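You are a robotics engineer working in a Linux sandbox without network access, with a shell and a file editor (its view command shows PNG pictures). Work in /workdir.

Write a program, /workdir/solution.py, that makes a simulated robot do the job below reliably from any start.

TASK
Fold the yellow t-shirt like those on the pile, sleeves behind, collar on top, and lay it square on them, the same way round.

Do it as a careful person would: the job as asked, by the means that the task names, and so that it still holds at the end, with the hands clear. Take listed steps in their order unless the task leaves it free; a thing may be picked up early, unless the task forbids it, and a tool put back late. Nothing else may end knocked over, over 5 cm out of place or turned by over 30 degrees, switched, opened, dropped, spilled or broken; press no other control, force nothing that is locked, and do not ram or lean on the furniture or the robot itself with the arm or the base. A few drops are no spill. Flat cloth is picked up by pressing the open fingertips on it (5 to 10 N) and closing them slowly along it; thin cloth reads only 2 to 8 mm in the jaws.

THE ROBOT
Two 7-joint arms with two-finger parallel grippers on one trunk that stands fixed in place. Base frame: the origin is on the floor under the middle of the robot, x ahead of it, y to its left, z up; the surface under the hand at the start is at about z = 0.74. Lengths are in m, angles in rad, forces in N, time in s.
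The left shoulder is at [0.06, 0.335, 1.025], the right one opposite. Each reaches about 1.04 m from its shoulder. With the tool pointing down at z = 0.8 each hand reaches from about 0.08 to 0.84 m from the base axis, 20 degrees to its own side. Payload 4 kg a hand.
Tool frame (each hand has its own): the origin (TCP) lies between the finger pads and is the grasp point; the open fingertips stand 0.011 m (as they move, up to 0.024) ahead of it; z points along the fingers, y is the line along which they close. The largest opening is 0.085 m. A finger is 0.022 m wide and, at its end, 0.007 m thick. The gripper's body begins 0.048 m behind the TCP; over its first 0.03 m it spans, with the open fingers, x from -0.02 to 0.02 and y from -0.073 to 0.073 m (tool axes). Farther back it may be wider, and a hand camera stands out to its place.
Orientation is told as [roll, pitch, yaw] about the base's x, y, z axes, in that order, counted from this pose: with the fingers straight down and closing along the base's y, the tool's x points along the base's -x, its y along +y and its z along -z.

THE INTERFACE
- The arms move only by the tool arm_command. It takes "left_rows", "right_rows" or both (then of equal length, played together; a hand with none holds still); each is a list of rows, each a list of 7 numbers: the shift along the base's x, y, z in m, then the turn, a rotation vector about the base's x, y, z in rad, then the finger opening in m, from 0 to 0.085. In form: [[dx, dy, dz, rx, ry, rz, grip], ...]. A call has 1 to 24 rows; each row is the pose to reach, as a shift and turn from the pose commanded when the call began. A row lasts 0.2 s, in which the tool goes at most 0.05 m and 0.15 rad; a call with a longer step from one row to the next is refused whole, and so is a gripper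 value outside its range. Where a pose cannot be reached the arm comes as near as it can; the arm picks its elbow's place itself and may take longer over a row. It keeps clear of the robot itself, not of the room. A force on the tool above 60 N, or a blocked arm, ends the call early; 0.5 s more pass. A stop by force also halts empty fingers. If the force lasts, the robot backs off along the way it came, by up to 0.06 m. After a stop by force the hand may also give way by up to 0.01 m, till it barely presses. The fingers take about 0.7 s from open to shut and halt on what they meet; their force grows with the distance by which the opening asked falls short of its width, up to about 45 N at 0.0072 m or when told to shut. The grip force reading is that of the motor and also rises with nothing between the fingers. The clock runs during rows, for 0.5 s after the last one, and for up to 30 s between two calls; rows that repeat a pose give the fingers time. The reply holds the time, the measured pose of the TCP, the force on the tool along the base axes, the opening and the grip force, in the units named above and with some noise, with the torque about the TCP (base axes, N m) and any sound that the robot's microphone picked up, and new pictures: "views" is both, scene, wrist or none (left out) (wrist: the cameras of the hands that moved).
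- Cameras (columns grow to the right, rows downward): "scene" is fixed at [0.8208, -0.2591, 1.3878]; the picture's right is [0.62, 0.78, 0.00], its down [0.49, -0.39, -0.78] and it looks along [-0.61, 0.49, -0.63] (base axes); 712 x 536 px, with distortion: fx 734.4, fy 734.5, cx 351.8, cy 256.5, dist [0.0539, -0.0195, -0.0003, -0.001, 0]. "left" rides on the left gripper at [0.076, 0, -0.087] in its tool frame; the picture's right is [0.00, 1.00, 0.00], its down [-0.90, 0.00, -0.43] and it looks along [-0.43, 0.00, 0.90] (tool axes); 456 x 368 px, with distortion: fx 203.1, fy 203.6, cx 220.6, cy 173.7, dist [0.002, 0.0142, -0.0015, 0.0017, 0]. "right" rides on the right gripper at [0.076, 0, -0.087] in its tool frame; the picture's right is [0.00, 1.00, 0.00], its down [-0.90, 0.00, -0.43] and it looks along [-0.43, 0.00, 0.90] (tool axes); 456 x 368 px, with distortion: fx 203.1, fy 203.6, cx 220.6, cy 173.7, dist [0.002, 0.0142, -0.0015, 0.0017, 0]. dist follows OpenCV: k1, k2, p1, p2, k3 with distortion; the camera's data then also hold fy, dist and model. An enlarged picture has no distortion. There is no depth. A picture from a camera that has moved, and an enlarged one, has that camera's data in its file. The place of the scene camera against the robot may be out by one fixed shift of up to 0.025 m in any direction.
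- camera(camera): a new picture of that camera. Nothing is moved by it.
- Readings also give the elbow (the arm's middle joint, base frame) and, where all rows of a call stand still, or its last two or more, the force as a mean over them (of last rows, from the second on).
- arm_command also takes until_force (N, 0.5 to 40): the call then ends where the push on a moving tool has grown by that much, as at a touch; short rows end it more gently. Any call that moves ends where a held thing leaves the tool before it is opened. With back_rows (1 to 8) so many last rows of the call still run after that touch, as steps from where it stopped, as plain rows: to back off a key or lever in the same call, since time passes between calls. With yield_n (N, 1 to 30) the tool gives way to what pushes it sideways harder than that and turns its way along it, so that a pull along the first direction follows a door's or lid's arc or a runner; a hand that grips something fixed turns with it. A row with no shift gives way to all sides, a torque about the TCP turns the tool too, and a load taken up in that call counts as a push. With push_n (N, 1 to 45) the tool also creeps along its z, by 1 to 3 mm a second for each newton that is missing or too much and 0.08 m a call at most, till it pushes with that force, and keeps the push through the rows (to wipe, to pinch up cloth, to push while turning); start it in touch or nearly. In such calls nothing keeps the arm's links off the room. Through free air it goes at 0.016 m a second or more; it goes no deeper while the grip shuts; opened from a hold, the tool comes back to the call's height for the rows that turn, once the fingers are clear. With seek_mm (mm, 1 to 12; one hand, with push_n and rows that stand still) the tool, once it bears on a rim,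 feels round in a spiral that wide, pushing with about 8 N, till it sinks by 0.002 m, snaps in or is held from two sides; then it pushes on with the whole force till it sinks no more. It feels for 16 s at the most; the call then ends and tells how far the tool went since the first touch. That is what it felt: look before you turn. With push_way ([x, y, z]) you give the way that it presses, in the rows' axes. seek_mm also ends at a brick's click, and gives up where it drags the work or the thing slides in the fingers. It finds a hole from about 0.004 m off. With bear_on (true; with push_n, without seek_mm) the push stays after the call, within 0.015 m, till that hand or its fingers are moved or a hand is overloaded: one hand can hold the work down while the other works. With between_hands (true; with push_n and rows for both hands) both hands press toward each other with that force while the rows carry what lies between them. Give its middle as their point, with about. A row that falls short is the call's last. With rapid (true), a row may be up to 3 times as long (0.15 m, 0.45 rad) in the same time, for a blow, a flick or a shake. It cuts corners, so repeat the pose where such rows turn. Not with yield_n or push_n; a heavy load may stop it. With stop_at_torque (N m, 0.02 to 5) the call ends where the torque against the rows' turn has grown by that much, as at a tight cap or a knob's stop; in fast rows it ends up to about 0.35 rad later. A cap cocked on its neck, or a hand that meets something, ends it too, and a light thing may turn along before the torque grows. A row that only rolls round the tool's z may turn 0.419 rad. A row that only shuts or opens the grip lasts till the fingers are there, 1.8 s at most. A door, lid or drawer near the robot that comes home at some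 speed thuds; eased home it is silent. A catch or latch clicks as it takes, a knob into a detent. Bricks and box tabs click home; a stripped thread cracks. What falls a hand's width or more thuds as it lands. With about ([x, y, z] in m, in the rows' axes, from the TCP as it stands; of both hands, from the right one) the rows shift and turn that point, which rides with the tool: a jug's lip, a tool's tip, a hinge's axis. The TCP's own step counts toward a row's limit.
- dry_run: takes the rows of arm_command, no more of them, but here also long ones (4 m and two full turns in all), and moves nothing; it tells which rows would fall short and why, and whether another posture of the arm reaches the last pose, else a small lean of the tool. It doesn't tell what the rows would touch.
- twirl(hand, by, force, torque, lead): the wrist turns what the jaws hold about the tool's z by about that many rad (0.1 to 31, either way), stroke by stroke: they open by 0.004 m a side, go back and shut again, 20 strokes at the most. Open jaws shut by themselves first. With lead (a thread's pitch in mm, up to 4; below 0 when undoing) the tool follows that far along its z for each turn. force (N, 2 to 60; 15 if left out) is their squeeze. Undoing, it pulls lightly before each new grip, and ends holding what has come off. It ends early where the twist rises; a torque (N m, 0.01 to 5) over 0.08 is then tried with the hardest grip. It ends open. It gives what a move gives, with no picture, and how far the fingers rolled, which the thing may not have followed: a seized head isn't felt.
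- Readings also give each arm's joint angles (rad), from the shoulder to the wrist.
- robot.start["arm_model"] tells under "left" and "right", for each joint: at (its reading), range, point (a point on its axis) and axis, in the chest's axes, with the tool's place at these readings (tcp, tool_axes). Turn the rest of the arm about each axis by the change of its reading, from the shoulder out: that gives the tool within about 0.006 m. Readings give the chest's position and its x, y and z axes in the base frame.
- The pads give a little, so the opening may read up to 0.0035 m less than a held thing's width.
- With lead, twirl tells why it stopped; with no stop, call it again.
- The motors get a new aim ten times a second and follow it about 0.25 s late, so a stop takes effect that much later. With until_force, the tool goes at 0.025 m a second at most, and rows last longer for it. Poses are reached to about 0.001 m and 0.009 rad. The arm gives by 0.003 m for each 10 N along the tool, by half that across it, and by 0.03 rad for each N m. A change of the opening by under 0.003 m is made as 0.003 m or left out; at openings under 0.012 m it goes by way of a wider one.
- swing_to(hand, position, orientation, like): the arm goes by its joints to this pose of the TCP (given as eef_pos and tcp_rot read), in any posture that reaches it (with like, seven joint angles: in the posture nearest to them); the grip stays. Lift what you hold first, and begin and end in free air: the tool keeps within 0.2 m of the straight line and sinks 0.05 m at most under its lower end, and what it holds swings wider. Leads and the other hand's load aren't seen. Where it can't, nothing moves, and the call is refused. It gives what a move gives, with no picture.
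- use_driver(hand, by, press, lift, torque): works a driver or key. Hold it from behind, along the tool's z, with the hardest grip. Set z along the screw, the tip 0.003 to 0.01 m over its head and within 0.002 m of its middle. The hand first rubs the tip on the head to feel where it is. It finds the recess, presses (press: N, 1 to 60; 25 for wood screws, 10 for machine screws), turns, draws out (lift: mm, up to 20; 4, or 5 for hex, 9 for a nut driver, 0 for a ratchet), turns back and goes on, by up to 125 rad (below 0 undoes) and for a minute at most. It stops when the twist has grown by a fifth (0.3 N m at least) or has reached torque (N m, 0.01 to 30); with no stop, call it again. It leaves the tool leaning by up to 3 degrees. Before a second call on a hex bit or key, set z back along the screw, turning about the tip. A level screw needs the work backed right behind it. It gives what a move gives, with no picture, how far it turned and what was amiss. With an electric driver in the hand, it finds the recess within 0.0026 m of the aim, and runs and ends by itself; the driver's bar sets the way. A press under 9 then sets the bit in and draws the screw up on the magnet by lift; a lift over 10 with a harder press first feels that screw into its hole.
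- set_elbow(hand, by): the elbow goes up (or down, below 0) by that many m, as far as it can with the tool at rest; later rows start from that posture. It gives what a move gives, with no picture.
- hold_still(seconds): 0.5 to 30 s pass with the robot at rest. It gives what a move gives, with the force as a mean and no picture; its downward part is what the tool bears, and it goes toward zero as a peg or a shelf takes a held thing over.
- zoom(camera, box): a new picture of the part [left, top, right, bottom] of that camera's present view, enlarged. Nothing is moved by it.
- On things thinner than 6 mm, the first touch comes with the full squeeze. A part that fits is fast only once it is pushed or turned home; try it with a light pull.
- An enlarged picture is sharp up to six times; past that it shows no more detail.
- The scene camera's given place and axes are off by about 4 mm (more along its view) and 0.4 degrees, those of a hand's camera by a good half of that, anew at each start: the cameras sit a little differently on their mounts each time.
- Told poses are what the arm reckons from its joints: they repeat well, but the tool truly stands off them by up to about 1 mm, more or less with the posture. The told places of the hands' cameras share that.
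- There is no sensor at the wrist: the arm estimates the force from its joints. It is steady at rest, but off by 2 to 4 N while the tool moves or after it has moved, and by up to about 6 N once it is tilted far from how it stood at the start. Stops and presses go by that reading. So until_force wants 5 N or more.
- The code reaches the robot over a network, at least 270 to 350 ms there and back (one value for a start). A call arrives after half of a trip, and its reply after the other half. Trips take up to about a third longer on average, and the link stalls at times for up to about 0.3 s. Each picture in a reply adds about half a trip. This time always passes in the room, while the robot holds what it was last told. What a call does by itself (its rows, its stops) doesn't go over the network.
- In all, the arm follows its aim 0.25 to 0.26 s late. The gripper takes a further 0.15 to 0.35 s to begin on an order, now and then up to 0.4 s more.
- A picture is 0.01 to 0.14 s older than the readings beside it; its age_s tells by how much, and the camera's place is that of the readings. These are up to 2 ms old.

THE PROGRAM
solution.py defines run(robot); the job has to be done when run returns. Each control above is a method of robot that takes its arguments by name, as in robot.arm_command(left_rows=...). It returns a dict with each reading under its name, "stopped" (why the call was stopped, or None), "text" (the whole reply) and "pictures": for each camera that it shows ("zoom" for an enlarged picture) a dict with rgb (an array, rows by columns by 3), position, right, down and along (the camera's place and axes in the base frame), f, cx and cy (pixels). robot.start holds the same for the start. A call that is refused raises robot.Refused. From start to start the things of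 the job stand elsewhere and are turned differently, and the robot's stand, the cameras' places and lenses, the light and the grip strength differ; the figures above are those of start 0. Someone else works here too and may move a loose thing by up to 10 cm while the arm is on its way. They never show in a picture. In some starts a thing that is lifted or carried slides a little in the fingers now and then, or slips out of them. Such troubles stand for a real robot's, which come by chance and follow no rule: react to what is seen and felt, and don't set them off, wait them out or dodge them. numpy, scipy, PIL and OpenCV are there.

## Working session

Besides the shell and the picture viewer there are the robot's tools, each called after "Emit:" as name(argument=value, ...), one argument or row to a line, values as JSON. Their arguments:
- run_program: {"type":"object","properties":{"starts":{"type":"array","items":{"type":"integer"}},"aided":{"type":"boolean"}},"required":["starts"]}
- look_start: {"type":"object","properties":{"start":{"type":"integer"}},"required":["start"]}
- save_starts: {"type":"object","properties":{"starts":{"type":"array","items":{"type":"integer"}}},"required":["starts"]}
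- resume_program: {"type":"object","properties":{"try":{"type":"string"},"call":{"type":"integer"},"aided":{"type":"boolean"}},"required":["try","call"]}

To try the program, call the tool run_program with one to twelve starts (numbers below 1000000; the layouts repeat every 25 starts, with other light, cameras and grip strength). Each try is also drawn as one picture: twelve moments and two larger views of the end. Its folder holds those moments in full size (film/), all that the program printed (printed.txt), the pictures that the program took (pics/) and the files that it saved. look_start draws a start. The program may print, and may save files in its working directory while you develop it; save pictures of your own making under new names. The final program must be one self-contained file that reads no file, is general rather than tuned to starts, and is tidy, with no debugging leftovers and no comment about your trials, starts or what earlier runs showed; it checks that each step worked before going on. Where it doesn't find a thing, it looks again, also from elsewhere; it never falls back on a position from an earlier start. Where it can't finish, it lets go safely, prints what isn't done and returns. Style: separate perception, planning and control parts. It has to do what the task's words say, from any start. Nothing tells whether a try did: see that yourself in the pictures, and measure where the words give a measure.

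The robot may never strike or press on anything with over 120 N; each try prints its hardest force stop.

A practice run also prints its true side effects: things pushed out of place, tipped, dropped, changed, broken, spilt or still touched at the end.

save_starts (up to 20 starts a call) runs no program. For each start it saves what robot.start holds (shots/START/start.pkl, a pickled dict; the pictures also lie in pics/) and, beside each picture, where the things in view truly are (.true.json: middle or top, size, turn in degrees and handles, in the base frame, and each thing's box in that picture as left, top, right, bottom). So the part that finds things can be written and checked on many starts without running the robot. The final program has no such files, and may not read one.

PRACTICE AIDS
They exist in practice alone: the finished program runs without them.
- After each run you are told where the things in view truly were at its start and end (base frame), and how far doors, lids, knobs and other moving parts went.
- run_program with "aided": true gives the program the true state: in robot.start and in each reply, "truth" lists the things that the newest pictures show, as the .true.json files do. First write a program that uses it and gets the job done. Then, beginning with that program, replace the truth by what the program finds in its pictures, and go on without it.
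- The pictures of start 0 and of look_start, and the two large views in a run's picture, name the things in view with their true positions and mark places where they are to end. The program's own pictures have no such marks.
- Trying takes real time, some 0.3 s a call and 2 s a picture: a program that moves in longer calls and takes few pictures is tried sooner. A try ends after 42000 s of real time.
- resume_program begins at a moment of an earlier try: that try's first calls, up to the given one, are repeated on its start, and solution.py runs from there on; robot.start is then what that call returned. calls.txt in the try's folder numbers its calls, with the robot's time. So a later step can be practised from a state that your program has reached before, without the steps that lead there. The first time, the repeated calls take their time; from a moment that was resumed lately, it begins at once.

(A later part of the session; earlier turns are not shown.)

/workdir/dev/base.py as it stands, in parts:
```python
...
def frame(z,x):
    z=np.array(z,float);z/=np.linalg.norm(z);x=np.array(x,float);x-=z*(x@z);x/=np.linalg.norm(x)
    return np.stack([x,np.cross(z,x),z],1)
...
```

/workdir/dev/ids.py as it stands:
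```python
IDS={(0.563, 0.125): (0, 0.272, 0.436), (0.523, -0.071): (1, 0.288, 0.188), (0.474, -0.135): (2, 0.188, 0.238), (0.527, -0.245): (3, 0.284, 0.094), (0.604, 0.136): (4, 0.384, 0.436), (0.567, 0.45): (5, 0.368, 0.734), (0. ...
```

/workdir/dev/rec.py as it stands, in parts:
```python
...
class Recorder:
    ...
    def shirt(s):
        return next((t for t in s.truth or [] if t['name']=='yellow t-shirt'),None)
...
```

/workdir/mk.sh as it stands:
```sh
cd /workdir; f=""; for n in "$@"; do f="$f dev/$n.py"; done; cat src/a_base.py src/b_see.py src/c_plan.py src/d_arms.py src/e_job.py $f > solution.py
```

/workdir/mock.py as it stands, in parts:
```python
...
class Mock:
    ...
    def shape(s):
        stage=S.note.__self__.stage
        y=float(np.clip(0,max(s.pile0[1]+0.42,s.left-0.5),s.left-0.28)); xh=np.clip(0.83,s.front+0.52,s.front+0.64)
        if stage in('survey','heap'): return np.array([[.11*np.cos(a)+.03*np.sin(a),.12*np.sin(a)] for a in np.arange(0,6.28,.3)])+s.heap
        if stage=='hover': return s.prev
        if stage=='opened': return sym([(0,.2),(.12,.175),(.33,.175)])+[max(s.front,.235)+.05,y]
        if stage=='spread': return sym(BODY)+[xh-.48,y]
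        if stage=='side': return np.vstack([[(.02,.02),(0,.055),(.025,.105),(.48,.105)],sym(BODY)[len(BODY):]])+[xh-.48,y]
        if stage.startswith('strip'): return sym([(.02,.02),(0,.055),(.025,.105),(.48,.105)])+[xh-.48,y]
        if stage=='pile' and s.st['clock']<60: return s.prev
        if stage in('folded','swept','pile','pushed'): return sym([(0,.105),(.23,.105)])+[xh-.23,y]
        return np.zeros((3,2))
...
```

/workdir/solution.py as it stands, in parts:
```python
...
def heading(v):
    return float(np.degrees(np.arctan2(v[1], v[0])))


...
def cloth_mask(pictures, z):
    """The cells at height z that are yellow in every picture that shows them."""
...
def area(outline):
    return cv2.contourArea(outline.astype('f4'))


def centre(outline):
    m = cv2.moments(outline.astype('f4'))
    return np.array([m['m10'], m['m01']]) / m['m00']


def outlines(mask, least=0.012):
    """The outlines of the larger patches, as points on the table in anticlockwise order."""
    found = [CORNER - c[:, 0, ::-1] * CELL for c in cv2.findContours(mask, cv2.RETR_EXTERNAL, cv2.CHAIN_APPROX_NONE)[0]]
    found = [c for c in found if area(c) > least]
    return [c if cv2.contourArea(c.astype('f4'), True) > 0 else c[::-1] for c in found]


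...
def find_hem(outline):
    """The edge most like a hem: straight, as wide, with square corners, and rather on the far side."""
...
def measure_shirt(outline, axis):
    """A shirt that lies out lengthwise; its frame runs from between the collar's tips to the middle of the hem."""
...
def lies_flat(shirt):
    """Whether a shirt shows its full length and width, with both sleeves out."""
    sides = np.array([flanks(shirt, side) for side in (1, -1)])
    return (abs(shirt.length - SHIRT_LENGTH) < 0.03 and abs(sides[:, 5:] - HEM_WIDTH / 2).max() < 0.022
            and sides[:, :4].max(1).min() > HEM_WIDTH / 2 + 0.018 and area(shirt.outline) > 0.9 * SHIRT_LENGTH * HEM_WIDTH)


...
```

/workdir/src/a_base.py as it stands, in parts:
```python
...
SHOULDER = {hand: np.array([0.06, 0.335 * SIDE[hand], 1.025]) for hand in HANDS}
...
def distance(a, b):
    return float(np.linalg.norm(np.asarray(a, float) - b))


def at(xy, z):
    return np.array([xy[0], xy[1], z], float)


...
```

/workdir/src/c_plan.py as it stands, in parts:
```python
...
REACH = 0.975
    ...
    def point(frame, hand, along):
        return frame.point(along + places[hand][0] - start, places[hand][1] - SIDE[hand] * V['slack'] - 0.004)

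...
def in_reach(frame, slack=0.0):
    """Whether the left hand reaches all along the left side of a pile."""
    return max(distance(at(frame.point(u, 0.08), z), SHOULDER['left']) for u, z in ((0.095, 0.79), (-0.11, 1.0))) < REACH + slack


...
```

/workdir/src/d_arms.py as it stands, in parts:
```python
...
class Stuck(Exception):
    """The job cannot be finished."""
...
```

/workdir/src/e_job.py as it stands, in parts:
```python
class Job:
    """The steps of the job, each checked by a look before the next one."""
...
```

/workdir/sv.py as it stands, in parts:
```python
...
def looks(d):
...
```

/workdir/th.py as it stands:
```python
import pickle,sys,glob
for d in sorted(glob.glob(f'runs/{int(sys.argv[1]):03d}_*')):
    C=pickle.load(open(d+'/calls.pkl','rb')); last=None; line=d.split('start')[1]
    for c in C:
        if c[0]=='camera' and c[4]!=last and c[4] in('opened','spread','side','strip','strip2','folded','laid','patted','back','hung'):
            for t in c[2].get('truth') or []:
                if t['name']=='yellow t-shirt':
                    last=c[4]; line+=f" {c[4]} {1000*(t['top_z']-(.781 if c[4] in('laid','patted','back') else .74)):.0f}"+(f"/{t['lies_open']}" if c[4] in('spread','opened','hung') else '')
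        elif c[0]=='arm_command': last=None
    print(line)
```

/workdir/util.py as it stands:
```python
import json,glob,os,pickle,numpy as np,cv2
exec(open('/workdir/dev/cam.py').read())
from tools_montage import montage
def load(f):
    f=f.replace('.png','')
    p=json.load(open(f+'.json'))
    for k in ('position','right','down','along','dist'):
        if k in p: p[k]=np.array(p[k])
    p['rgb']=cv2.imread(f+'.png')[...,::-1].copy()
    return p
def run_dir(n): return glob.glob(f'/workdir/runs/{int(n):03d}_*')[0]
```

Emit:
run_program(
  starts=[0,1,2,3,4,5,6,7],
  aided=true,
)

```text
start 0: the program ran to its end; ended at 26 s after 17 calls; force stops 0; side effects: none; picture: runs/018_start0/film.png
truly, at the start (base frame, m): yellow t-shirt middle [0.563, 0.125, 0.775], its own corners (two of the hem, then the upper outer ends) [[0.49, 0.157, 0.742], [0.569, 0.148, 0.742], [0.546, 0.025, 0.741], [0.532, 0.213, 0.743]], the middle of its top edge [0.633, 0.045, 0.742], 18% lying open; folded yellow t-shirt middle [0.506, -0.404, 0.771], turned -67.0 degrees; folded yellow t-shirt middle [0.514, -0.395, 0.75], turned -69.0 degrees
truly, at the end (base frame, m): yellow t-shirt middle [0.563, 0.125, 0.775], its own corners (two of the hem, then the upper outer ends) [[0.49, 0.157, 0.742], [0.569, 0.148, 0.742], [0.546, 0.025, 0.741], [0.532, 0.213, 0.743]], the middle of its top edge [0.633, 0.045, 0.742], 18% lying open; folded yellow t-shirt middle [0.506, -0.404, 0.771], turned -67.0 degrees; folded yellow t-shirt middle [0.514, -0.395, 0.75], turned -69.0 degrees
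H -30
-0.48 ....,,    
-0.51 ..,,,     
-0.54 ,,,       
-0.57           
-0.60           
-0.63           
-0.66

start 1: the program ran to its end; ended at 26 s after 23 calls; force stops 0; side effects: none; picture: runs/018_start1/film.png
truly, at the start (base frame, m): yellow t-shirt middle [0.523, -0.071, 0.775], its own corners (two of the hem, then the upper outer ends) [[0.444, -0.078, 0.742], [0.517, -0.047, 0.742], [0.556, -0.166, 0.741], [0.453, -0.009, 0.743]], the middle of its top edge [0.624, -0.107, 0.742], 18% lying open
truly, at the end (base frame, m): yellow t-shirt middle [0.523, -0.071, 0.775], its own corners (two of the hem, then the upper outer ends) [[0.444, -0.078, 0.742], [0.517, -0.047, 0.742], [0.556, -0.166, 0.741], [0.453, -0.009, 0.743]], the middle of its top edge [0.624, -0.107, 0.742], 18% lying open
H -20
-0.48 ......,,  
-0.51 ....,,    
-0.54 ..,,      
-0.57 ,,        
-0.60           
-0.63           
-0.66

start 2: the program ran to its end; ended at 29 s after 32 calls; force stops 0; side effects: none; picture: runs/018_start2/film.png
truly, at the start (base frame, m): yellow t-shirt middle [0.474, -0.135, 0.775], its own corners (two of the hem, then the upper outer ends) [[0.395, -0.122, 0.742], [0.474, -0.11, 0.742], [0.482, -0.235, 0.741], [0.422, -0.057, 0.743]], the middle of its top edge [0.562, -0.195, 0.742], 18% lying open; folded yellow t-shirt middle [0.426, -0.615, 0.771], turned -103.0 degrees; folded yellow t-shirt middle [0.436, -0.617, 0.75], turned -106.0 degrees
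truly, at the end (base frame, m): yellow t-shirt middle [0.474, -0.135, 0.775], its own corners (two of the hem, then the upper outer ends) [[0.395, -0.122, 0.742], [0.474, -0.11, 0.742], [0.482, -0.235, 0.741], [0.422, -0.057, 0.743]], the middle of its top edge [0.562, -0.195, 0.742], 18% lying open
H -10
-0.48 .......,, 
-0.51 .....,,,  
-0.54 ....,,    
-0.57 .,,,      
-0.60 ,,        
-0.63           
-0.66

start 3: the program ran to its end; ended at 37 s after 40 calls; force stops 0; side effects: none; picture: runs/018_start3/film.png
truly, at the start (base frame, m): yellow t-shirt middle [0.527, -0.245, 0.775], its own corners (two of the hem, then the upper outer ends) [[0.449, -0.266, 0.742], [0.516, -0.224, 0.742], [0.575, -0.334, 0.741], [0.447, -0.196, 0.743]], the middle of its top edge [0.631, -0.264, 0.742], 18% lying open
truly, at the end (base frame, m): yellow t-shirt middle [0.527, -0.245, 0.775], its own corners (two of the hem, then the upper outer ends) [[0.449, -0.266, 0.742], [0.516, -0.224, 0.742], [0.575, -0.334, 0.741], [0.447, -0.196, 0.743]], the middle of its top edge [0.631, -0.264, 0.742], 18% lying open
H 0
-0.48 .........,
-0.51 .......,, 
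-0.54 .....,,   
-0.57 ...,,,    
-0.60 .,,,      
-0.63 ,         
-0.66

start 4: the program ran to its end; ended at 40 s after 48 calls; force stops 0; side effects: none; picture: runs/018_start4/film.png
truly, at the start (base frame, m): yellow t-shirt middle [0.604, 0.136, 0.775], its own corners (two of the hem, then the upper outer ends) [[0.526, 0.153, 0.742], [0.604, 0.16, 0.742], [0.606, 0.035, 0.741], [0.555, 0.216, 0.743]], the middle of its top edge [0.688, 0.071, 0.742], 18% lying open
truly, at the end (base frame, m): yellow t-shirt middle [0.604, 0.136, 0.775], its own corners (two of the hem, then the upper outer ends) [[0.526, 0.153, 0.742], [0.604, 0.16, 0.742], [0.606, 0.035, 0.741], [0.555, 0.216, 0.743]], the middle of its top edge [0.688, 0.071, 0.742], 18% lying open; folded yellow t-shirt middle [0.676, -0.452, 0.771], turned -116.0 degrees; folded yellow t-shirt middle [0.686, -0.448, 0.75], turned -119.0 degrees
H 10
-0.48 ..........
-0.51 ........,,
-0.54 .......,, 
-0.57 .....,,   
-0.60 ...,,     
-0.63 ,,,       
-0.66 ,

start 5: the program ran to its end; ended at 39 s after 56 calls; force stops 0; side effects: none; picture: runs/018_start5/film.png
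truly, at the start (base frame, m): yellow t-shirt middle [0.567, 0.45, 0.775], its own corners (two of the hem, then the upper outer ends) [[0.488, 0.458, 0.742], [0.565, 0.474, 0.742], [0.581, 0.35, 0.741], [0.51, 0.524, 0.743]], the middle of its top edge [0.659, 0.395, 0.742], 18% lying open; folded yellow t-shirt middle [0.679, -0.139, 0.771], turned -95.0 degrees; folded yellow t-shirt middle [0.688, -0.141, 0.75], turned -98.0 degrees
truly, at the end (base frame, m): yellow t-shirt middle [0.567, 0.45, 0.775], its own corners (two of the hem, then the upper outer ends) [[0.488, 0.458, 0.742], [0.565, 0.474, 0.742], [0.581, 0.35, 0.741], [0.51, 0.524, 0.743]], the middle of its top edge [0.659, 0.395, 0.742], 18% lying open; folded yellow t-shirt middle [0.679, -0.139, 0.771], turned -95.0 degrees; folded yellow t-shirt middle [0.688, -0.141, 0.75], turned -98.0 degrees
H 20
-0.48 ..........
-0.51 ..........
-0.54 M.......,,
-0.57 M.....,,, 
-0.60 M...,,,   
-0.63 M.,,,     
-0.66 MM

start 6: the program ran to its end; ended at 39 s after 60 calls; force stops 0; side effects: none; picture: runs/018_start6/film.png
truly, at the start (base frame, m): yellow t-shirt middle [0.621, -0.036, 0.775], its own corners (two of the hem, then the upper outer ends) [[0.55, 0.001, 0.742], [0.628, -0.013, 0.742], [0.597, -0.134, 0.741], [0.595, 0.054, 0.743]], the middle of its top edge [0.686, -0.12, 0.742], 18% lying open
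truly, at the end (base frame, m): yellow t-shirt middle [0.621, -0.036, 0.775], its own corners (two of the hem, then the upper outer ends) [[0.55, 0.001, 0.742], [0.628, -0.013, 0.742], [0.597, -0.134, 0.741], [0.595, 0.054, 0.743]], the middle of its top edge [0.686, -0.12, 0.742], 18% lying open
H 29
-0.48 M.........
-0.51 MM........
-0.54 MM.......,
-0.57 MMM.....,,
-0.60 MMMM..,,  
-0.63 MMMMMM    
-0.66 MMM

start 7: the program ran to its end; ended at 35 s after 55 calls; force stops 0; side effects: none; picture: runs/018_start7/film.png
truly, at the start (base frame, m): yellow t-shirt middle [0.398, -0.117, 0.775], its own corners (two of the hem, then the upper outer ends) [[0.327, -0.08, 0.742], [0.405, -0.094, 0.742], [0.373, -0.215, 0.741], [0.373, -0.026, 0.743]], the middle of its top edge [0.462, -0.202, 0.742], 18% lying open; folded yellow t-shirt middle [0.536, -0.659, 0.771], turned -76.0 degrees
truly, at the end (base frame, m): yellow t-shirt middle [0.398, -0.117, 0.775], its own corners (two of the hem, then the upper outer ends) [[0.327, -0.08, 0.742], [0.405, -0.094, 0.742], [0.373, -0.215, 0.741], [0.373, -0.026, 0.743]], the middle of its top edge [0.462, -0.202, 0.742], 18% lying open
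H 40
-0.48 MMMM......
-0.51 MMMM......
-0.54 MMMM......
-0.57 MMMMMMM,,,
-0.60 MMMMMM,,  
-0.63 MMMM      
-0.66
```

```bash
cd /workdir; python - <<'E'
def sub(f,a,b,n=1):
    t=open(f).read(); assert t.count(a)>=1,(f,a); open(f,'w').write(t.replace(a,b,n))
sub('src/c_plan.py','''    """Whether the left hand reaches all along the left side of a pile."""
    return max(distance(at(frame.point(u, 0.08), z), SHOULDER['left']) for u, z in ((0.095, 0.79), (-0.11, 1.0))) < REACH + slack
''','''    """Whether the left hand reaches all along the left side of a pile, and passes in front of the right arm there."""
    stretch = max(distance(at(frame.point(u, 0.08), z), SHOULDER['left']) for u, z in ((0.095, 0.79), (-0.11, 1.0)))
    nearest = 0.24 + 0.0065 * frame.heading + 0.6 * max(-0.5 - frame.origin[1], 0)
    return stretch < REACH + slack and frame.origin[0] > nearest - slack and abs(frame.heading) < 55
''')
E
cat > dev/var.py <<'E'

V={}
BASE=dict(carry=0.05,deep=0.003,slack=0.006,release=None)
PLAN={0:dict(release=(0.003,0.012,0.05,0.05,45)), 8:dict(release=(0.012,0.012,0.035,0.045,45)), 21:dict(release=(0.016,0.016,0.035,0.045,45)),
      23:dict(release=(0.003,0.008,0.05,0.05,45)), 24:dict(release=(0.012,0.012,0.035,0.045,20)), 13:dict(release=(0.012,0.012,0.035,0.045,45),deep=0.007),
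      10:dict(deep=0.007), 14:dict(release=(0.003,0.016,0.05,0.05,30),deep=0), 4:dict(release=(0.008,0.008,0.035,0.04,45)),
      5:dict(redo=1), 17:dict(generic=1,stop=1), 2:dict(flip=1,stop=1)}
TIME_LIMIT=345
def choose(rec):
    sid=IDS[min(IDS,key=lambda k:distance(k,rec.shirt()['centre'][:2]))][0]
    V.clear(); V.update(BASE,**PLAN.get(sid,{}))
_spread=Job.spread_out
def spread_out(self,*a):
    r=_spread(self,*a)
    if 'stop' in V:
        V['stop']-=1
        if not V['stop']: raise Stuck('flat at %.0f s'%self.arms.state['clock'])
    return r
Job.spread_out=spread_out
E
sh mk.sh ids var rec; sed -i "s/if stage in('survey','heap'): return/if stage=='opened' and s.st['clock']>150: stage='spread'\n        if stage in('survey','heap'): return/" mock.py; time python mock.py 0 13 10 17 2 5 2>&1 | cut -c1-700
```

```text
fl -0.002 0.001; fl -0.001 0.004; packet 0.23 0.208 0.972 0.001 3.0 [0.042, -0.002]; laid [-0.002, -0.001] 0.0 0.005; packet 0.232 0.211 0.972 0.002 3.0 [0.043, -0.0]; laid [-0.002, -0.001] 0.0 0.005; packet 0.232 0.211 0.972 0.002 3.0 [0.042, 0.0];  clock 194.7
fl -0.002 0.003; fl -0.000 0.002; packet 0.228 0.208 0.979 0.002 3.0 [0.042, -0.002]; laid [-0.001, 0.001] 0.0 0.004; packet 0.232 0.213 0.974 0.002 3.0 [0.042, 0.0]; laid [-0.0, 0.0] 0.0 0.003; packet 0.231 0.213 0.974 0.001 3.0 [0.042, 0.0];  clock 217.1
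fl -0.000 0.001; fl 0.001 0.003; packet 0.228 0.206 0.973 0.002 3.0 [0.042, -0.001]; laid [-0.002, 0.002] 0.0 0.004; packet 0.232 0.211 0.97 0.002 3.0 [0.044, -0.001]; laid [0.0, 0.0] 0.0 0.002; packet 0.232 0.21 0.968 0.002 3.0 [0.043, -0.001];  clock 214.1
Not done: the shirt is not spread out, as flat at 83 s.
 clock 85.0
Not done: the shirt is not spread out, as flat at 112 s.
 clock 114.4
fl -0.002 0.003; fl -0.001 0.002; packet 0.228 0.208 0.976 0.002 3.0 [0.042, -0.002]; laid [-0.002, -0.001] 0.0 0.003; packet 0.231 0.212 0.974 0.001 3.0 [0.044, -0.001]; Attempt 1 failed: test.
fl -0.002 0.003; fl -0.001 0.002; packet 0.228 0.208 0.976 0.002 3.0 [0.043, -0.002]; laid [-0.002, -0.0] 0.0 0.004; packet 0.231 0.211 0.971 0.002 3.0 [0.043, -0.001]; laid [-0.002, -0.0] 0.0 0.004; packet 0.231 0.211 0.971 0.002 3.0 [0.043, -0.001];  clock 351.3
real	0m14.447s
user	0m13.973s
sys	0m0.845s
```

```bash
cd /workdir; cat > hm.py <<'E'
from sv import *
import solution as S, sys
for r in sys.argv[1:]:
  for d in sorted(glob.glob(f'runs/{int(r):03d}_*')):
    line=d.split('/')[1]
    for stage,files in looks(d):
        raw=[load(f) for f in files if 'zoom' not in f and 'scene' not in f]
        if stage in('opened','spread') and len(raw)==2:
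            c=np.mean([q['position'] for q in raw],0)[:2]
            O=S.outlines(S.cloth_mask(raw,.745)); o=min(O,key=lambda o:S.distance(S.centre(o),c))
            h=S.find_hem(o); sh=h and S.measure_shirt(o,-h.inward)
            line+=f" {stage[:2]}:{h and round(h.flaw,3)},{h and round(S.heading(-h.inward))},{sh and int(S.lies_flat(sh))},{S.area(o)/.1673:.2f}"
    print(line)
E
python hm.py 15 17 2>&1 | cut -c1-330
```

```text
015_start200 op:0.016,0,0,0.65 sp:0.013,0,1,0.97
015_start203 op:0.014,2,0,0.64 sp:0.018,-1,1,0.98
015_start205 op:0.015,3,0,0.67 sp:0.009,-1,1,1.01
015_start206 op:0.014,-1,0,0.67 sp:0.006,0,1,1.00
015_start208 op:0.012,1,0,0.65 sp:0.01,0,1,0.97
015_start210 op:0.015,0,0,0.65 sp:0.02,0,1,0.97
015_start213 op:0.02,1,0,0.66 sp:0.015,-1,1,0.98
015_start216 op:0.019,1,0,0.64 sp:0.013,1,1,0.99
015_start219 op:0.018,1,0,0.66 sp:0.012,0,1,1.00
015_start221 op:None,None,None,0.17 op:None,None,None,0.17 op:None,None,None,0.17
015_start223 op:0.019,-2,0,0.67 sp:0.021,0,1,0.96
015_start224 op:0.017,-2,0,0.66 sp:0.015,0,1,0.99
017_start300 op:0.014,-1,0,0.66 sp:0.014,0,1,1.00
017_start303 op:0.015,0,0,0.67 sp:0.014,1,1,0.98
017_start304 op:0.017,0,0,0.67 sp:0.01,-2,1,0.99 sp:0.016,-5,0,0.85 sp:0.016,-6,0,0.85 sp:0.013,-4,1,0.98 op:0.05,-41,0,0.49 sp:0.021,171,0,0.84 sp:0.015,0,0,0.84 sp:0.019,174,0,0.83
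017_start305 op:0.015,5,0,0.66 sp:0.008,-2,1,1.00 op:None,None,None,0.27
017_start306 op:0.017,-1,0,0.67 sp:0.023,0,1,1.00
017_start313 op:0.017,0,0,0.66 sp:0.018,-1,1,0.96
017_start314 op:0.016,1,0,0.66 sp:0.011,-1,1,0.98
017_start316 op:0.021,0,0,0.66 sp:0.013,0,1,0.98
017_start317 op:0.025,5,0,0.66 sp:0.027,1,0,0.84 sp:0.03,2,0,0.84 sp:0.035,1,0,0.80 sp:0.033,0,0,0.77 sp:0.029,-1,0,0.83 op:None,None,None,0.62
017_start321 op:0.007,-2,0,0.81 sp:0.01,0,1,1.01
017_start323 op:0.03,-3,0,0.69 sp:0.024,-1,1,0.96
017_start324 op:0.017,-2,0,0.68 sp:0.018,1,1,0.98
```

Emit:
run_program(
  starts=[400,408,421,423,424,413,410,414,404,405,417,402],
  aided=true,
)

```text
start 400: the program ran to its end; ended at 294 s after 135 calls; force stops 0; side effects: none; picture: runs/019_start400/film.png
truly, at the start (base frame, m): yellow t-shirt middle [0.563, 0.125, 0.775], its own corners (two of the hem, then the upper outer ends) [[0.49, 0.157, 0.742], [0.569, 0.148, 0.742], [0.546, 0.025, 0.741], [0.532, 0.213, 0.743]], the middle of its top edge [0.633, 0.045, 0.742], 18% lying open; folded yellow t-shirt middle [0.506, -0.404, 0.771], turned -67.0 degrees; folded yellow t-shirt middle [0.514, -0.395, 0.75], turned -69.0 degrees
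truly, at the end (base frame, m): yellow t-shirt middle [0.519, -0.412, 0.793], its own corners (two of the hem, then the upper outer ends) [[0.608, -0.33, 0.787], [0.634, -0.418, 0.789], [0.55, -0.482, 0.79], [0.439, -0.406, 0.789]], the middle of its top edge [0.634, -0.369, 0.775], 28% lying open; folded yellow t-shirt middle [0.507, -0.405, 0.771], turned -67.0 degrees; folded yellow t-shirt middle [0.514, -0.395, 0.75], turned -69.0 degrees
fl -0.009 0.001; fl -0.012 -0.002; packet 0.234 0.202 0.9 0.012 2.079 [0.045, 0.009]; laid [0.012, -0.008] 1.0 0.03; packet 0.245 0.218 0.89 0.011 1.676 [0.072, -0.011]; laid [0.012, -0.008] 1.0 0.03; packet 0.245 0.217 0.893 0.01 1.751 [0.071, -0.011];

start 408: the program ran to its end; ended at 280 s after 132 calls; force stops 0; side effects: none; picture: runs/019_start408/film.png
truly, at the start (base frame, m): yellow t-shirt middle [0.43, 0.047, 0.775], its own corners (two of the hem, then the upper outer ends) [[0.356, 0.019, 0.742], [0.418, 0.067, 0.742], [0.486, -0.038, 0.741], [0.346, 0.088, 0.743]], the middle of its top edge [0.536, 0.037, 0.742], 18% lying open
truly, at the end (base frame, m): yellow t-shirt middle [0.388, -0.54, 0.794], its own corners (two of the hem, then the upper outer ends) [[0.502, -0.484, 0.789], [0.506, -0.57, 0.79], [0.373, -0.623, 0.791], [0.353, -0.467, 0.79]], the middle of its top edge [0.514, -0.535, 0.782], 29% lying open; folded yellow t-shirt middle [0.386, -0.539, 0.771], turned -82.0 degrees; folded yellow t-shirt middle [0.398, -0.528, 0.75], turned -85.0 degrees
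fl -0.006 0.008; fl -0.002 0.009; packet 0.235 0.211 0.913 0.009 2.321 [0.046, -0.008]; laid [0.009, 0.001] -1.0 0.023; packet 0.238 0.229 0.892 0.007 1.953 [0.06, -0.011]; laid [0.009, 0.0] -1.0 0.023; packet 0.237 0.23 0.89 0.007 1.888 [0.059, -0.011];

start 421: the program ran to its end; ended at 363 s after 164 calls; force stops 0; side effects: none; picture: runs/019_start421/film.png
truly, at the start (base frame, m): yellow t-shirt middle [0.494, 0.033, 0.775], its own corners (two of the hem, then the upper outer ends) [[0.416, 0.052, 0.742], [0.495, 0.057, 0.742], [0.493, -0.068, 0.741], [0.447, 0.115, 0.743]], the middle of its top edge [0.577, -0.034, 0.742], 18% lying open
truly, at the end (base frame, m): yellow t-shirt middle [0.355, -0.046, 0.751], its own corners (two of the hem, then the upper outer ends) [[0.305, 0.214, 0.75], [0.53, 0.069, 0.75], [0.334, -0.142, 0.741], [0.516, -0.038, 0.75]], the middle of its top edge [0.298, -0.171, 0.741], 44% lying open; folded yellow t-shirt middle [0.387, -0.581, 0.771], turned -90.0 degrees; folded yellow t-shirt middle [0.396, -0.579, 0.75], turned -93.0 degrees
fl -0.001 0.017; fl -0.012 0.006; packet 0.231 0.22 0.895 0.011 2.324 [0.054, 0.008]; laid [0.007, 0.002] 4.0 0.028; packet 0.233 0.242 0.878 0.01 1.368 [0.071, -0.011]; Attempt 1 failed: it is not of the size of the pile.
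Not done: the shirt is not spread out, as the tries are used up.

start 423: the program ran to its end; ended at 336 s after 154 calls; force stops 0; side effects: none; picture: runs/019_start423/film.png
truly, at the start (base frame, m): yellow t-shirt middle [0.516, -0.032, 0.775], its own corners (two of the hem, then the upper outer ends) [[0.44, -0.01, 0.742], [0.519, -0.008, 0.742], [0.512, -0.133, 0.741], [0.473, 0.051, 0.743]], the middle of its top edge [0.596, -0.103, 0.742], 18% lying open
truly, at the end (base frame, m): yellow t-shirt middle [0.383, -0.045, 0.755], its own corners (two of the hem, then the upper outer ends) [[0.435, 0.132, 0.742], [0.439, 0.097, 0.749], [0.453, -0.097, 0.741], [0.346, 0.002, 0.769]], the middle of its top edge [0.402, -0.129, 0.747], 31% lying open; folded yellow t-shirt middle [0.586, -0.534, 0.771], turned -62.0 degrees
fl -0.002 0.008; fl -0.009 -0.004; packet 0.236 0.221 0.906 0.008 1.734 [0.06, -0.007]; laid [0.008, 0.016] 3.0 0.076; packet 0.241 0.282 0.768 0.023 1.391 [0.074, -0.035]; Attempt 1 failed: it is not of the size of the pile.
Attempt 2 failed: the shirt does not lie flat.
Not done: the shirt is not spread out, as the tries are used up.

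start 424: the program ran to its end; ended at 377 s after 174 calls; force stops 0; side effects: none; picture: runs/019_start424/film.png
truly, at the start (base frame, m): yellow t-shirt middle [0.623, 0.055, 0.775], its own corners (two of the hem, then the upper outer ends) [[0.551, 0.089, 0.742], [0.629, 0.078, 0.742], [0.602, -0.044, 0.741], [0.594, 0.144, 0.743]], the middle of its top edge [0.69, -0.028, 0.742], 18% lying open
truly, at the end (base frame, m): yellow t-shirt middle [0.487, -0.04, 0.755], its own corners (two of the hem, then the upper outer ends) [[0.541, 0.167, 0.751], [0.515, 0.178, 0.747], [0.42, -0.098, 0.744], [0.614, -0.168, 0.749]], the middle of its top edge [0.404, -0.113, 0.747], 35% lying open; folded yellow t-shirt middle [0.558, -0.493, 0.771], turned -88.0 degrees
fl -0.019 0.001; fl -0.010 -0.003; packet 0.226 0.202 0.938 0.005 1.172 [0.055, 0.01]; laid [0.004, -0.002] -1.0 0.014; packet 0.228 0.221 0.874 0.006 0.797 [0.036, 0.006]; Attempt 1 failed: its collar does not show in the middle.
Not done: the shirt is not spread out, as the tries are used up.

start 413: the program ran to its end; ended at 350 s after 154 calls; force stops 0; side effects: none; picture: runs/019_start413/film.png
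truly, at the start (base frame, m): yellow t-shirt middle [0.473, -0.043, 0.775], its own corners (two of the hem, then the upper outer ends) [[0.393, -0.048, 0.742], [0.467, -0.02, 0.742], [0.502, -0.139, 0.741], [0.404, 0.021, 0.743]], the middle of its top edge [0.572, -0.082, 0.742], 18% lying open
truly, at the end (base frame, m): yellow t-shirt middle [0.51, -0.729, 0.796], its own corners (two of the hem, then the upper outer ends) [[0.596, -0.641, 0.786], [0.656, -0.771, 0.779], [0.508, -0.807, 0.791], [0.443, -0.671, 0.801]], the middle of its top edge [0.615, -0.676, 0.782], 28% lying open
fl -0.002 0.002; fl -0.007 0.001; packet 0.23 0.208 0.939 0.003 1.723 [0.038, -0.003]; laid [0.007, -0.001] 1.0 0.018; packet 0.234 0.224 0.892 0.007 1.728 [0.067, 0.003]; laid [0.0, 0.0] 0.0 0.012; packet 0.233 0.225 0.891 0.007 1.52 [0.064, 0.004];

start 410: the program ran to its end; ended at 330 s after 149 calls; force stops 0; side effects: none; picture: runs/019_start410/film.png
truly, at the start (base frame, m): yellow t-shirt middle [0.46, -0.139, 0.775], its own corners (two of the hem, then the upper outer ends) [[0.384, -0.115, 0.742], [0.463, -0.116, 0.742], [0.451, -0.24, 0.741], [0.42, -0.055, 0.743]], the middle of its top edge [0.537, -0.213, 0.742], 18% lying open; folded yellow t-shirt middle [0.412, -0.597, 0.771], turned -57.0 degrees; folded yellow t-shirt middle [0.417, -0.588, 0.75], turned -60.0 degrees
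truly, at the end (base frame, m): yellow t-shirt middle [0.378, -0.594, 0.796], its own corners (two of the hem, then the upper outer ends) [[0.474, -0.52, 0.792], [0.318, -0.524, 0.754], [0.416, -0.704, 0.787], [0.331, -0.582, 0.807]], the middle of its top edge [0.51, -0.535, 0.782], 28% lying open; folded yellow t-shirt middle [0.406, -0.601, 0.771], turned -55.0 degrees; folded yellow t-shirt middle [0.406, -0.595, 0.75], turned -57.0 degrees
fl -0.000 0.020; fl -0.007 0.000; packet 0.226 0.206 0.922 0.01 2.307 [0.052, -0.003]; laid [0.004, 0.005] -4.0 0.022; packet 0.226 0.221 0.824 0.016 2.225 [0.055, -0.003]; laid [-0.0, 0.0] 1.0 0.015; packet 0.226 0.221 0.85 0.012 2.314 [0.056, -0.005];

start 414: the program ran to its end; ended at 320 s after 147 calls; force stops 0; side effects: none; picture: runs/019_start414/film.png
truly, at the start (base frame, m): yellow t-shirt middle [0.45, 0.037, 0.775], its own corners (two of the hem, then the upper outer ends) [[0.375, 0.01, 0.742], [0.438, 0.058, 0.742], [0.506, -0.047, 0.741], [0.366, 0.08, 0.743]], the middle of its top edge [0.556, 0.028, 0.742], 18% lying open
truly, at the end (base frame, m): yellow t-shirt middle [0.36, -0.632, 0.794], its own corners (two of the hem, then the upper outer ends) [[0.473, -0.602, 0.788], [0.454, -0.687, 0.79], [0.35, -0.702, 0.79], [0.287, -0.534, 0.791]], the middle of its top edge [0.482, -0.628, 0.773], 30% lying open
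fl -0.011 0.001; fl -0.005 -0.001; packet 0.231 0.209 0.925 0.006 2.536 [0.053, 0.006]; laid [0.011, 0.009] 0.0 0.034; packet 0.243 0.228 0.866 0.013 1.331 [0.072, 0.004]; laid [0.001, 0.0] 0.0 0.02; packet 0.242 0.227 0.883 0.011 1.552 [0.071, 0.002];

start 404: the program ran to its end; ended at 326 s after 149 calls; force stops 0; side effects: none; picture: runs/019_start404/film.png
truly, at the start (base frame, m): yellow t-shirt middle [0.604, 0.136, 0.775], its own corners (two of the hem, then the upper outer ends) [[0.526, 0.153, 0.742], [0.604, 0.16, 0.742], [0.606, 0.035, 0.741], [0.555, 0.216, 0.743]], the middle of its top edge [0.688, 0.071, 0.742], 18% lying open
truly, at the end (base frame, m): yellow t-shirt middle [0.665, -0.437, 0.794], its own corners (two of the hem, then the upper outer ends) [[0.795, -0.442, 0.785], [0.755, -0.505, 0.792], [0.643, -0.498, 0.79], [0.625, -0.341, 0.795]], the middle of its top edge [0.785, -0.485, 0.781], 29% lying open
fl -0.009 0.013; fl -0.013 -0.004; packet 0.23 0.205 0.895 0.006 1.57 [0.045, -0.001]; laid [0.007, 0.003] 0.0 0.022; packet 0.237 0.216 0.891 0.009 1.771 [0.059, -0.006]; laid [-0.0, 0.001] -1.0 0.014; packet 0.237 0.215 0.888 0.01 2.091 [0.055, -0.006];

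start 405: the program ran to its end; ended at 405 s after 222 calls; force stops 0; side effects: none; picture: runs/019_start405/film.png
truly, at the start (base frame, m): yellow t-shirt middle [0.567, 0.45, 0.775], its own corners (two of the hem, then the upper outer ends) [[0.488, 0.458, 0.742], [0.566, 0.474, 0.742], [0.581, 0.349, 0.741], [0.51, 0.524, 0.743]], the middle of its top edge [0.659, 0.395, 0.742], 18% lying open; folded yellow t-shirt middle [0.679, -0.139, 0.771], turned -95.0 degrees; folded yellow t-shirt middle [0.688, -0.141, 0.75], turned -98.0 degrees
truly, at the end (base frame, m): yellow t-shirt middle [0.829, 0.315, 0.754], its own corners (two of the hem, then the upper outer ends) [[0.937, 0.348, 0.75], [0.934, 0.24, 0.748], [0.816, 0.265, 0.75], [0.771, 0.398, 0.751]], the middle of its top edge [0.951, 0.303, 0.742], 29% lying open
fl -0.005 0.001; fl -0.004 0.003; packet 0.232 0.214 0.883 0.007 2.487 [0.055, -0.01]; empty right; empty right; empty right; empty right; empty right; empty right; empty right; empty right; empty right; Not done: the folded shirt does not lie neatly on the pile, as the tries are used up.

start 417: the program ran to its end; ended at 311 s after 141 calls; force stops 0; side effects: none; picture: runs/019_start417/film.png
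truly, at the start (base frame, m): yellow t-shirt middle [0.479, 0.072, 0.775], its own corners (two of the hem, then the upper outer ends) [[0.406, 0.104, 0.742], [0.484, 0.095, 0.742], [0.46, -0.028, 0.741], [0.447, 0.16, 0.743]], the middle of its top edge [0.548, -0.009, 0.742], 18% lying open; folded yellow t-shirt middle [0.571, -0.511, 0.771], turned -61.0 degrees; folded yellow t-shirt middle [0.578, -0.502, 0.75], turned -64.0 degrees
truly, at the end (base frame, m): yellow t-shirt middle [0.578, -0.001, 0.746], its own corners (two of the hem, then the upper outer ends) [[0.828, 0.155, 0.742], [0.823, -0.145, 0.742], [0.505, -0.193, 0.741], [0.5, 0.172, 0.741]], the middle of its top edge [0.361, -0.005, 0.742], 87% lying open; folded yellow t-shirt middle [0.571, -0.511, 0.771], turned -61.0 degrees
Attempt 1 failed: the shirt does not lie flat.
Not done: the shirt is not spread out, as flat at 304 s.

start 402: the program ran to its end; ended at 353 s after 164 calls; force stops 0; side effects: none; picture: runs/019_start402/film.png
truly, at the start (base frame, m): yellow t-shirt middle [0.474, -0.135, 0.775], its own corners (two of the hem, then the upper outer ends) [[0.395, -0.122, 0.742], [0.474, -0.111, 0.742], [0.481, -0.236, 0.741], [0.421, -0.057, 0.743]], the middle of its top edge [0.562, -0.195, 0.742], 18% lying open
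truly, at the end (base frame, m): yellow t-shirt middle [0.379, -0.054, 0.747], its own corners (two of the hem, then the upper outer ends) [[0.535, -0.054, 0.759], [0.289, -0.221, 0.768], [0.532, -0.213, 0.741], [0.316, 0.181, 0.764]], the middle of its top edge [0.489, 0.062, 0.742], 54% lying open; folded yellow t-shirt middle [0.426, -0.615, 0.771], turned -103.0 degrees; folded yellow t-shirt middle [0.435, -0.617, 0.75], turned -106.0 degrees
Attempt 1 failed: the shirt does not lie flat.
Not done: the shirt is not spread out, as the tries are used up.
```

```bash
cd /workdir; python th.py 019; python sv.py 019 'folded,laid' 400 408 421 423 424 413 410 414 404 --px 300 --cols 6 --half 0.17
```

```text
400 opened 42/0.62 spread 30/0.91 side 35 strip 42 strip2 33 folded 44 laid 48 patted 35
402 opened 43/0.61 spread 31/0.89 opened 46/0.76 opened 46/0.76 spread 40/0.71 opened 28/0.75 spread 34/0.91 opened 36/0.85
404 opened 37/0.62 spread 35/0.93 side 45 strip 45 strip2 34 folded 42 laid 41 back 37 patted 37
405 opened 40/0.6 spread 33/0.92 side 38 strip 38 strip2 36 folded 47
408 opened 49/0.55 spread 31/0.92 side 32 strip 39 strip2 34 folded 50 laid 50 patted 46
410 opened 40/0.61 spread 35/0.89 side 37 strip 37 strip2 34 folded 43 laid 69 back 54 patted 54
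413 opened 38/0.61 spread 34/0.9 side 34 strip 37 strip2 33 folded 50 laid 48 back 48 patted 48
414 opened 37/0.59 spread 30/0.9 side 31 strip 40 strip2 34 folded 46 laid 44 back 45 patted 45
417 opened 51/0.54 spread 35/0.76 opened 43/0.67 spread 54/0.55 opened 52/0.57 spread 36/0.87
421 opened 40/0.62 spread 36/0.89 spread 31/0.87 side 41 strip 40 strip2 34 folded 59 laid 44
423 opened 41/0.62 spread 33/0.9 side 38 strip 41 strip2 38 folded 39 laid 44 opened 63/0.31
424 opened 41/0.62 spread 36/0.9 side 36 strip 39 strip2 35 folded 44 laid 95
```

View /workdir/tmp/a.png

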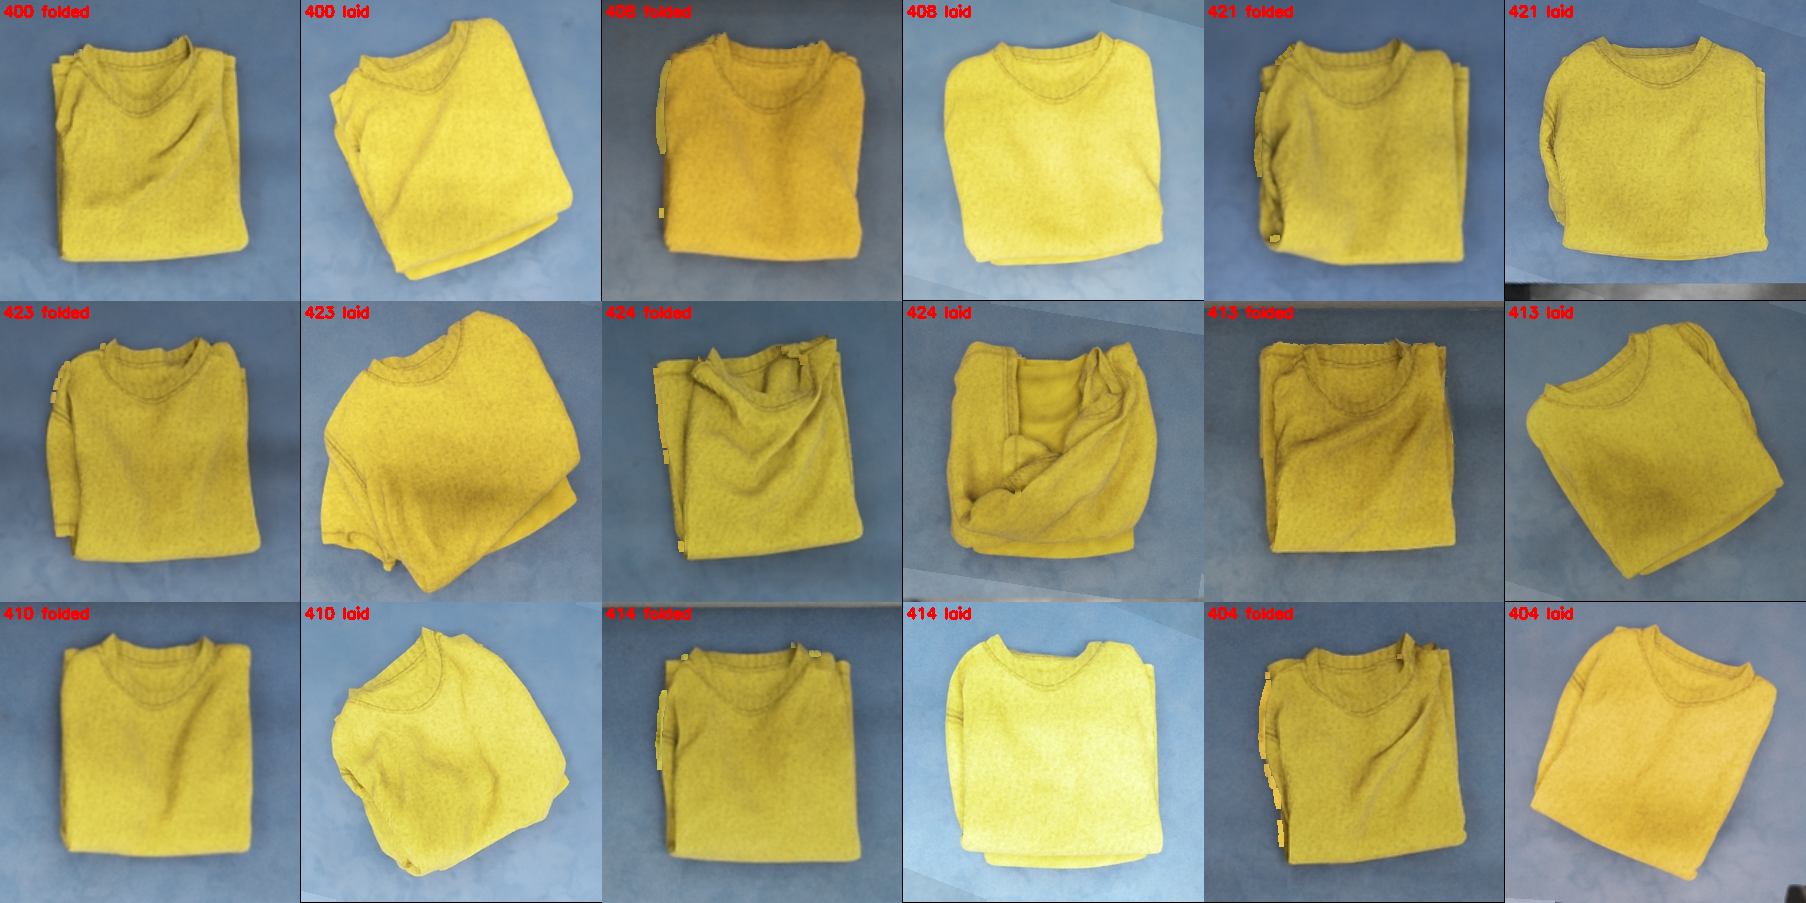

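```bash
cd /workdir; python sv.py 019 'strip2' 400 408 421 423 424 413 410 414 404 405 --px 380 --cols 5 --half 0.26; cp tmp/a.png tmp/b.png; python sv.py 017 'strip2' 303 314 306 321 300 316 313 --px 380 --cols 5 --half 0.26; python - <<'E'
import cv2,numpy as np
a=cv2.imread('/workdir/tmp/b.png');b=cv2.imread('/workdir/tmp/a.png')
im=np.vstack([a,b]); 
# crop every tile to its middle
t=[im[r*380:(r+1)*380,c*380:(c+1)*380] for r in range(4) for c in range(5)]
cv2.imwrite('/workdir/tmp/a.png',im)
E
```

```text
(no output)
```

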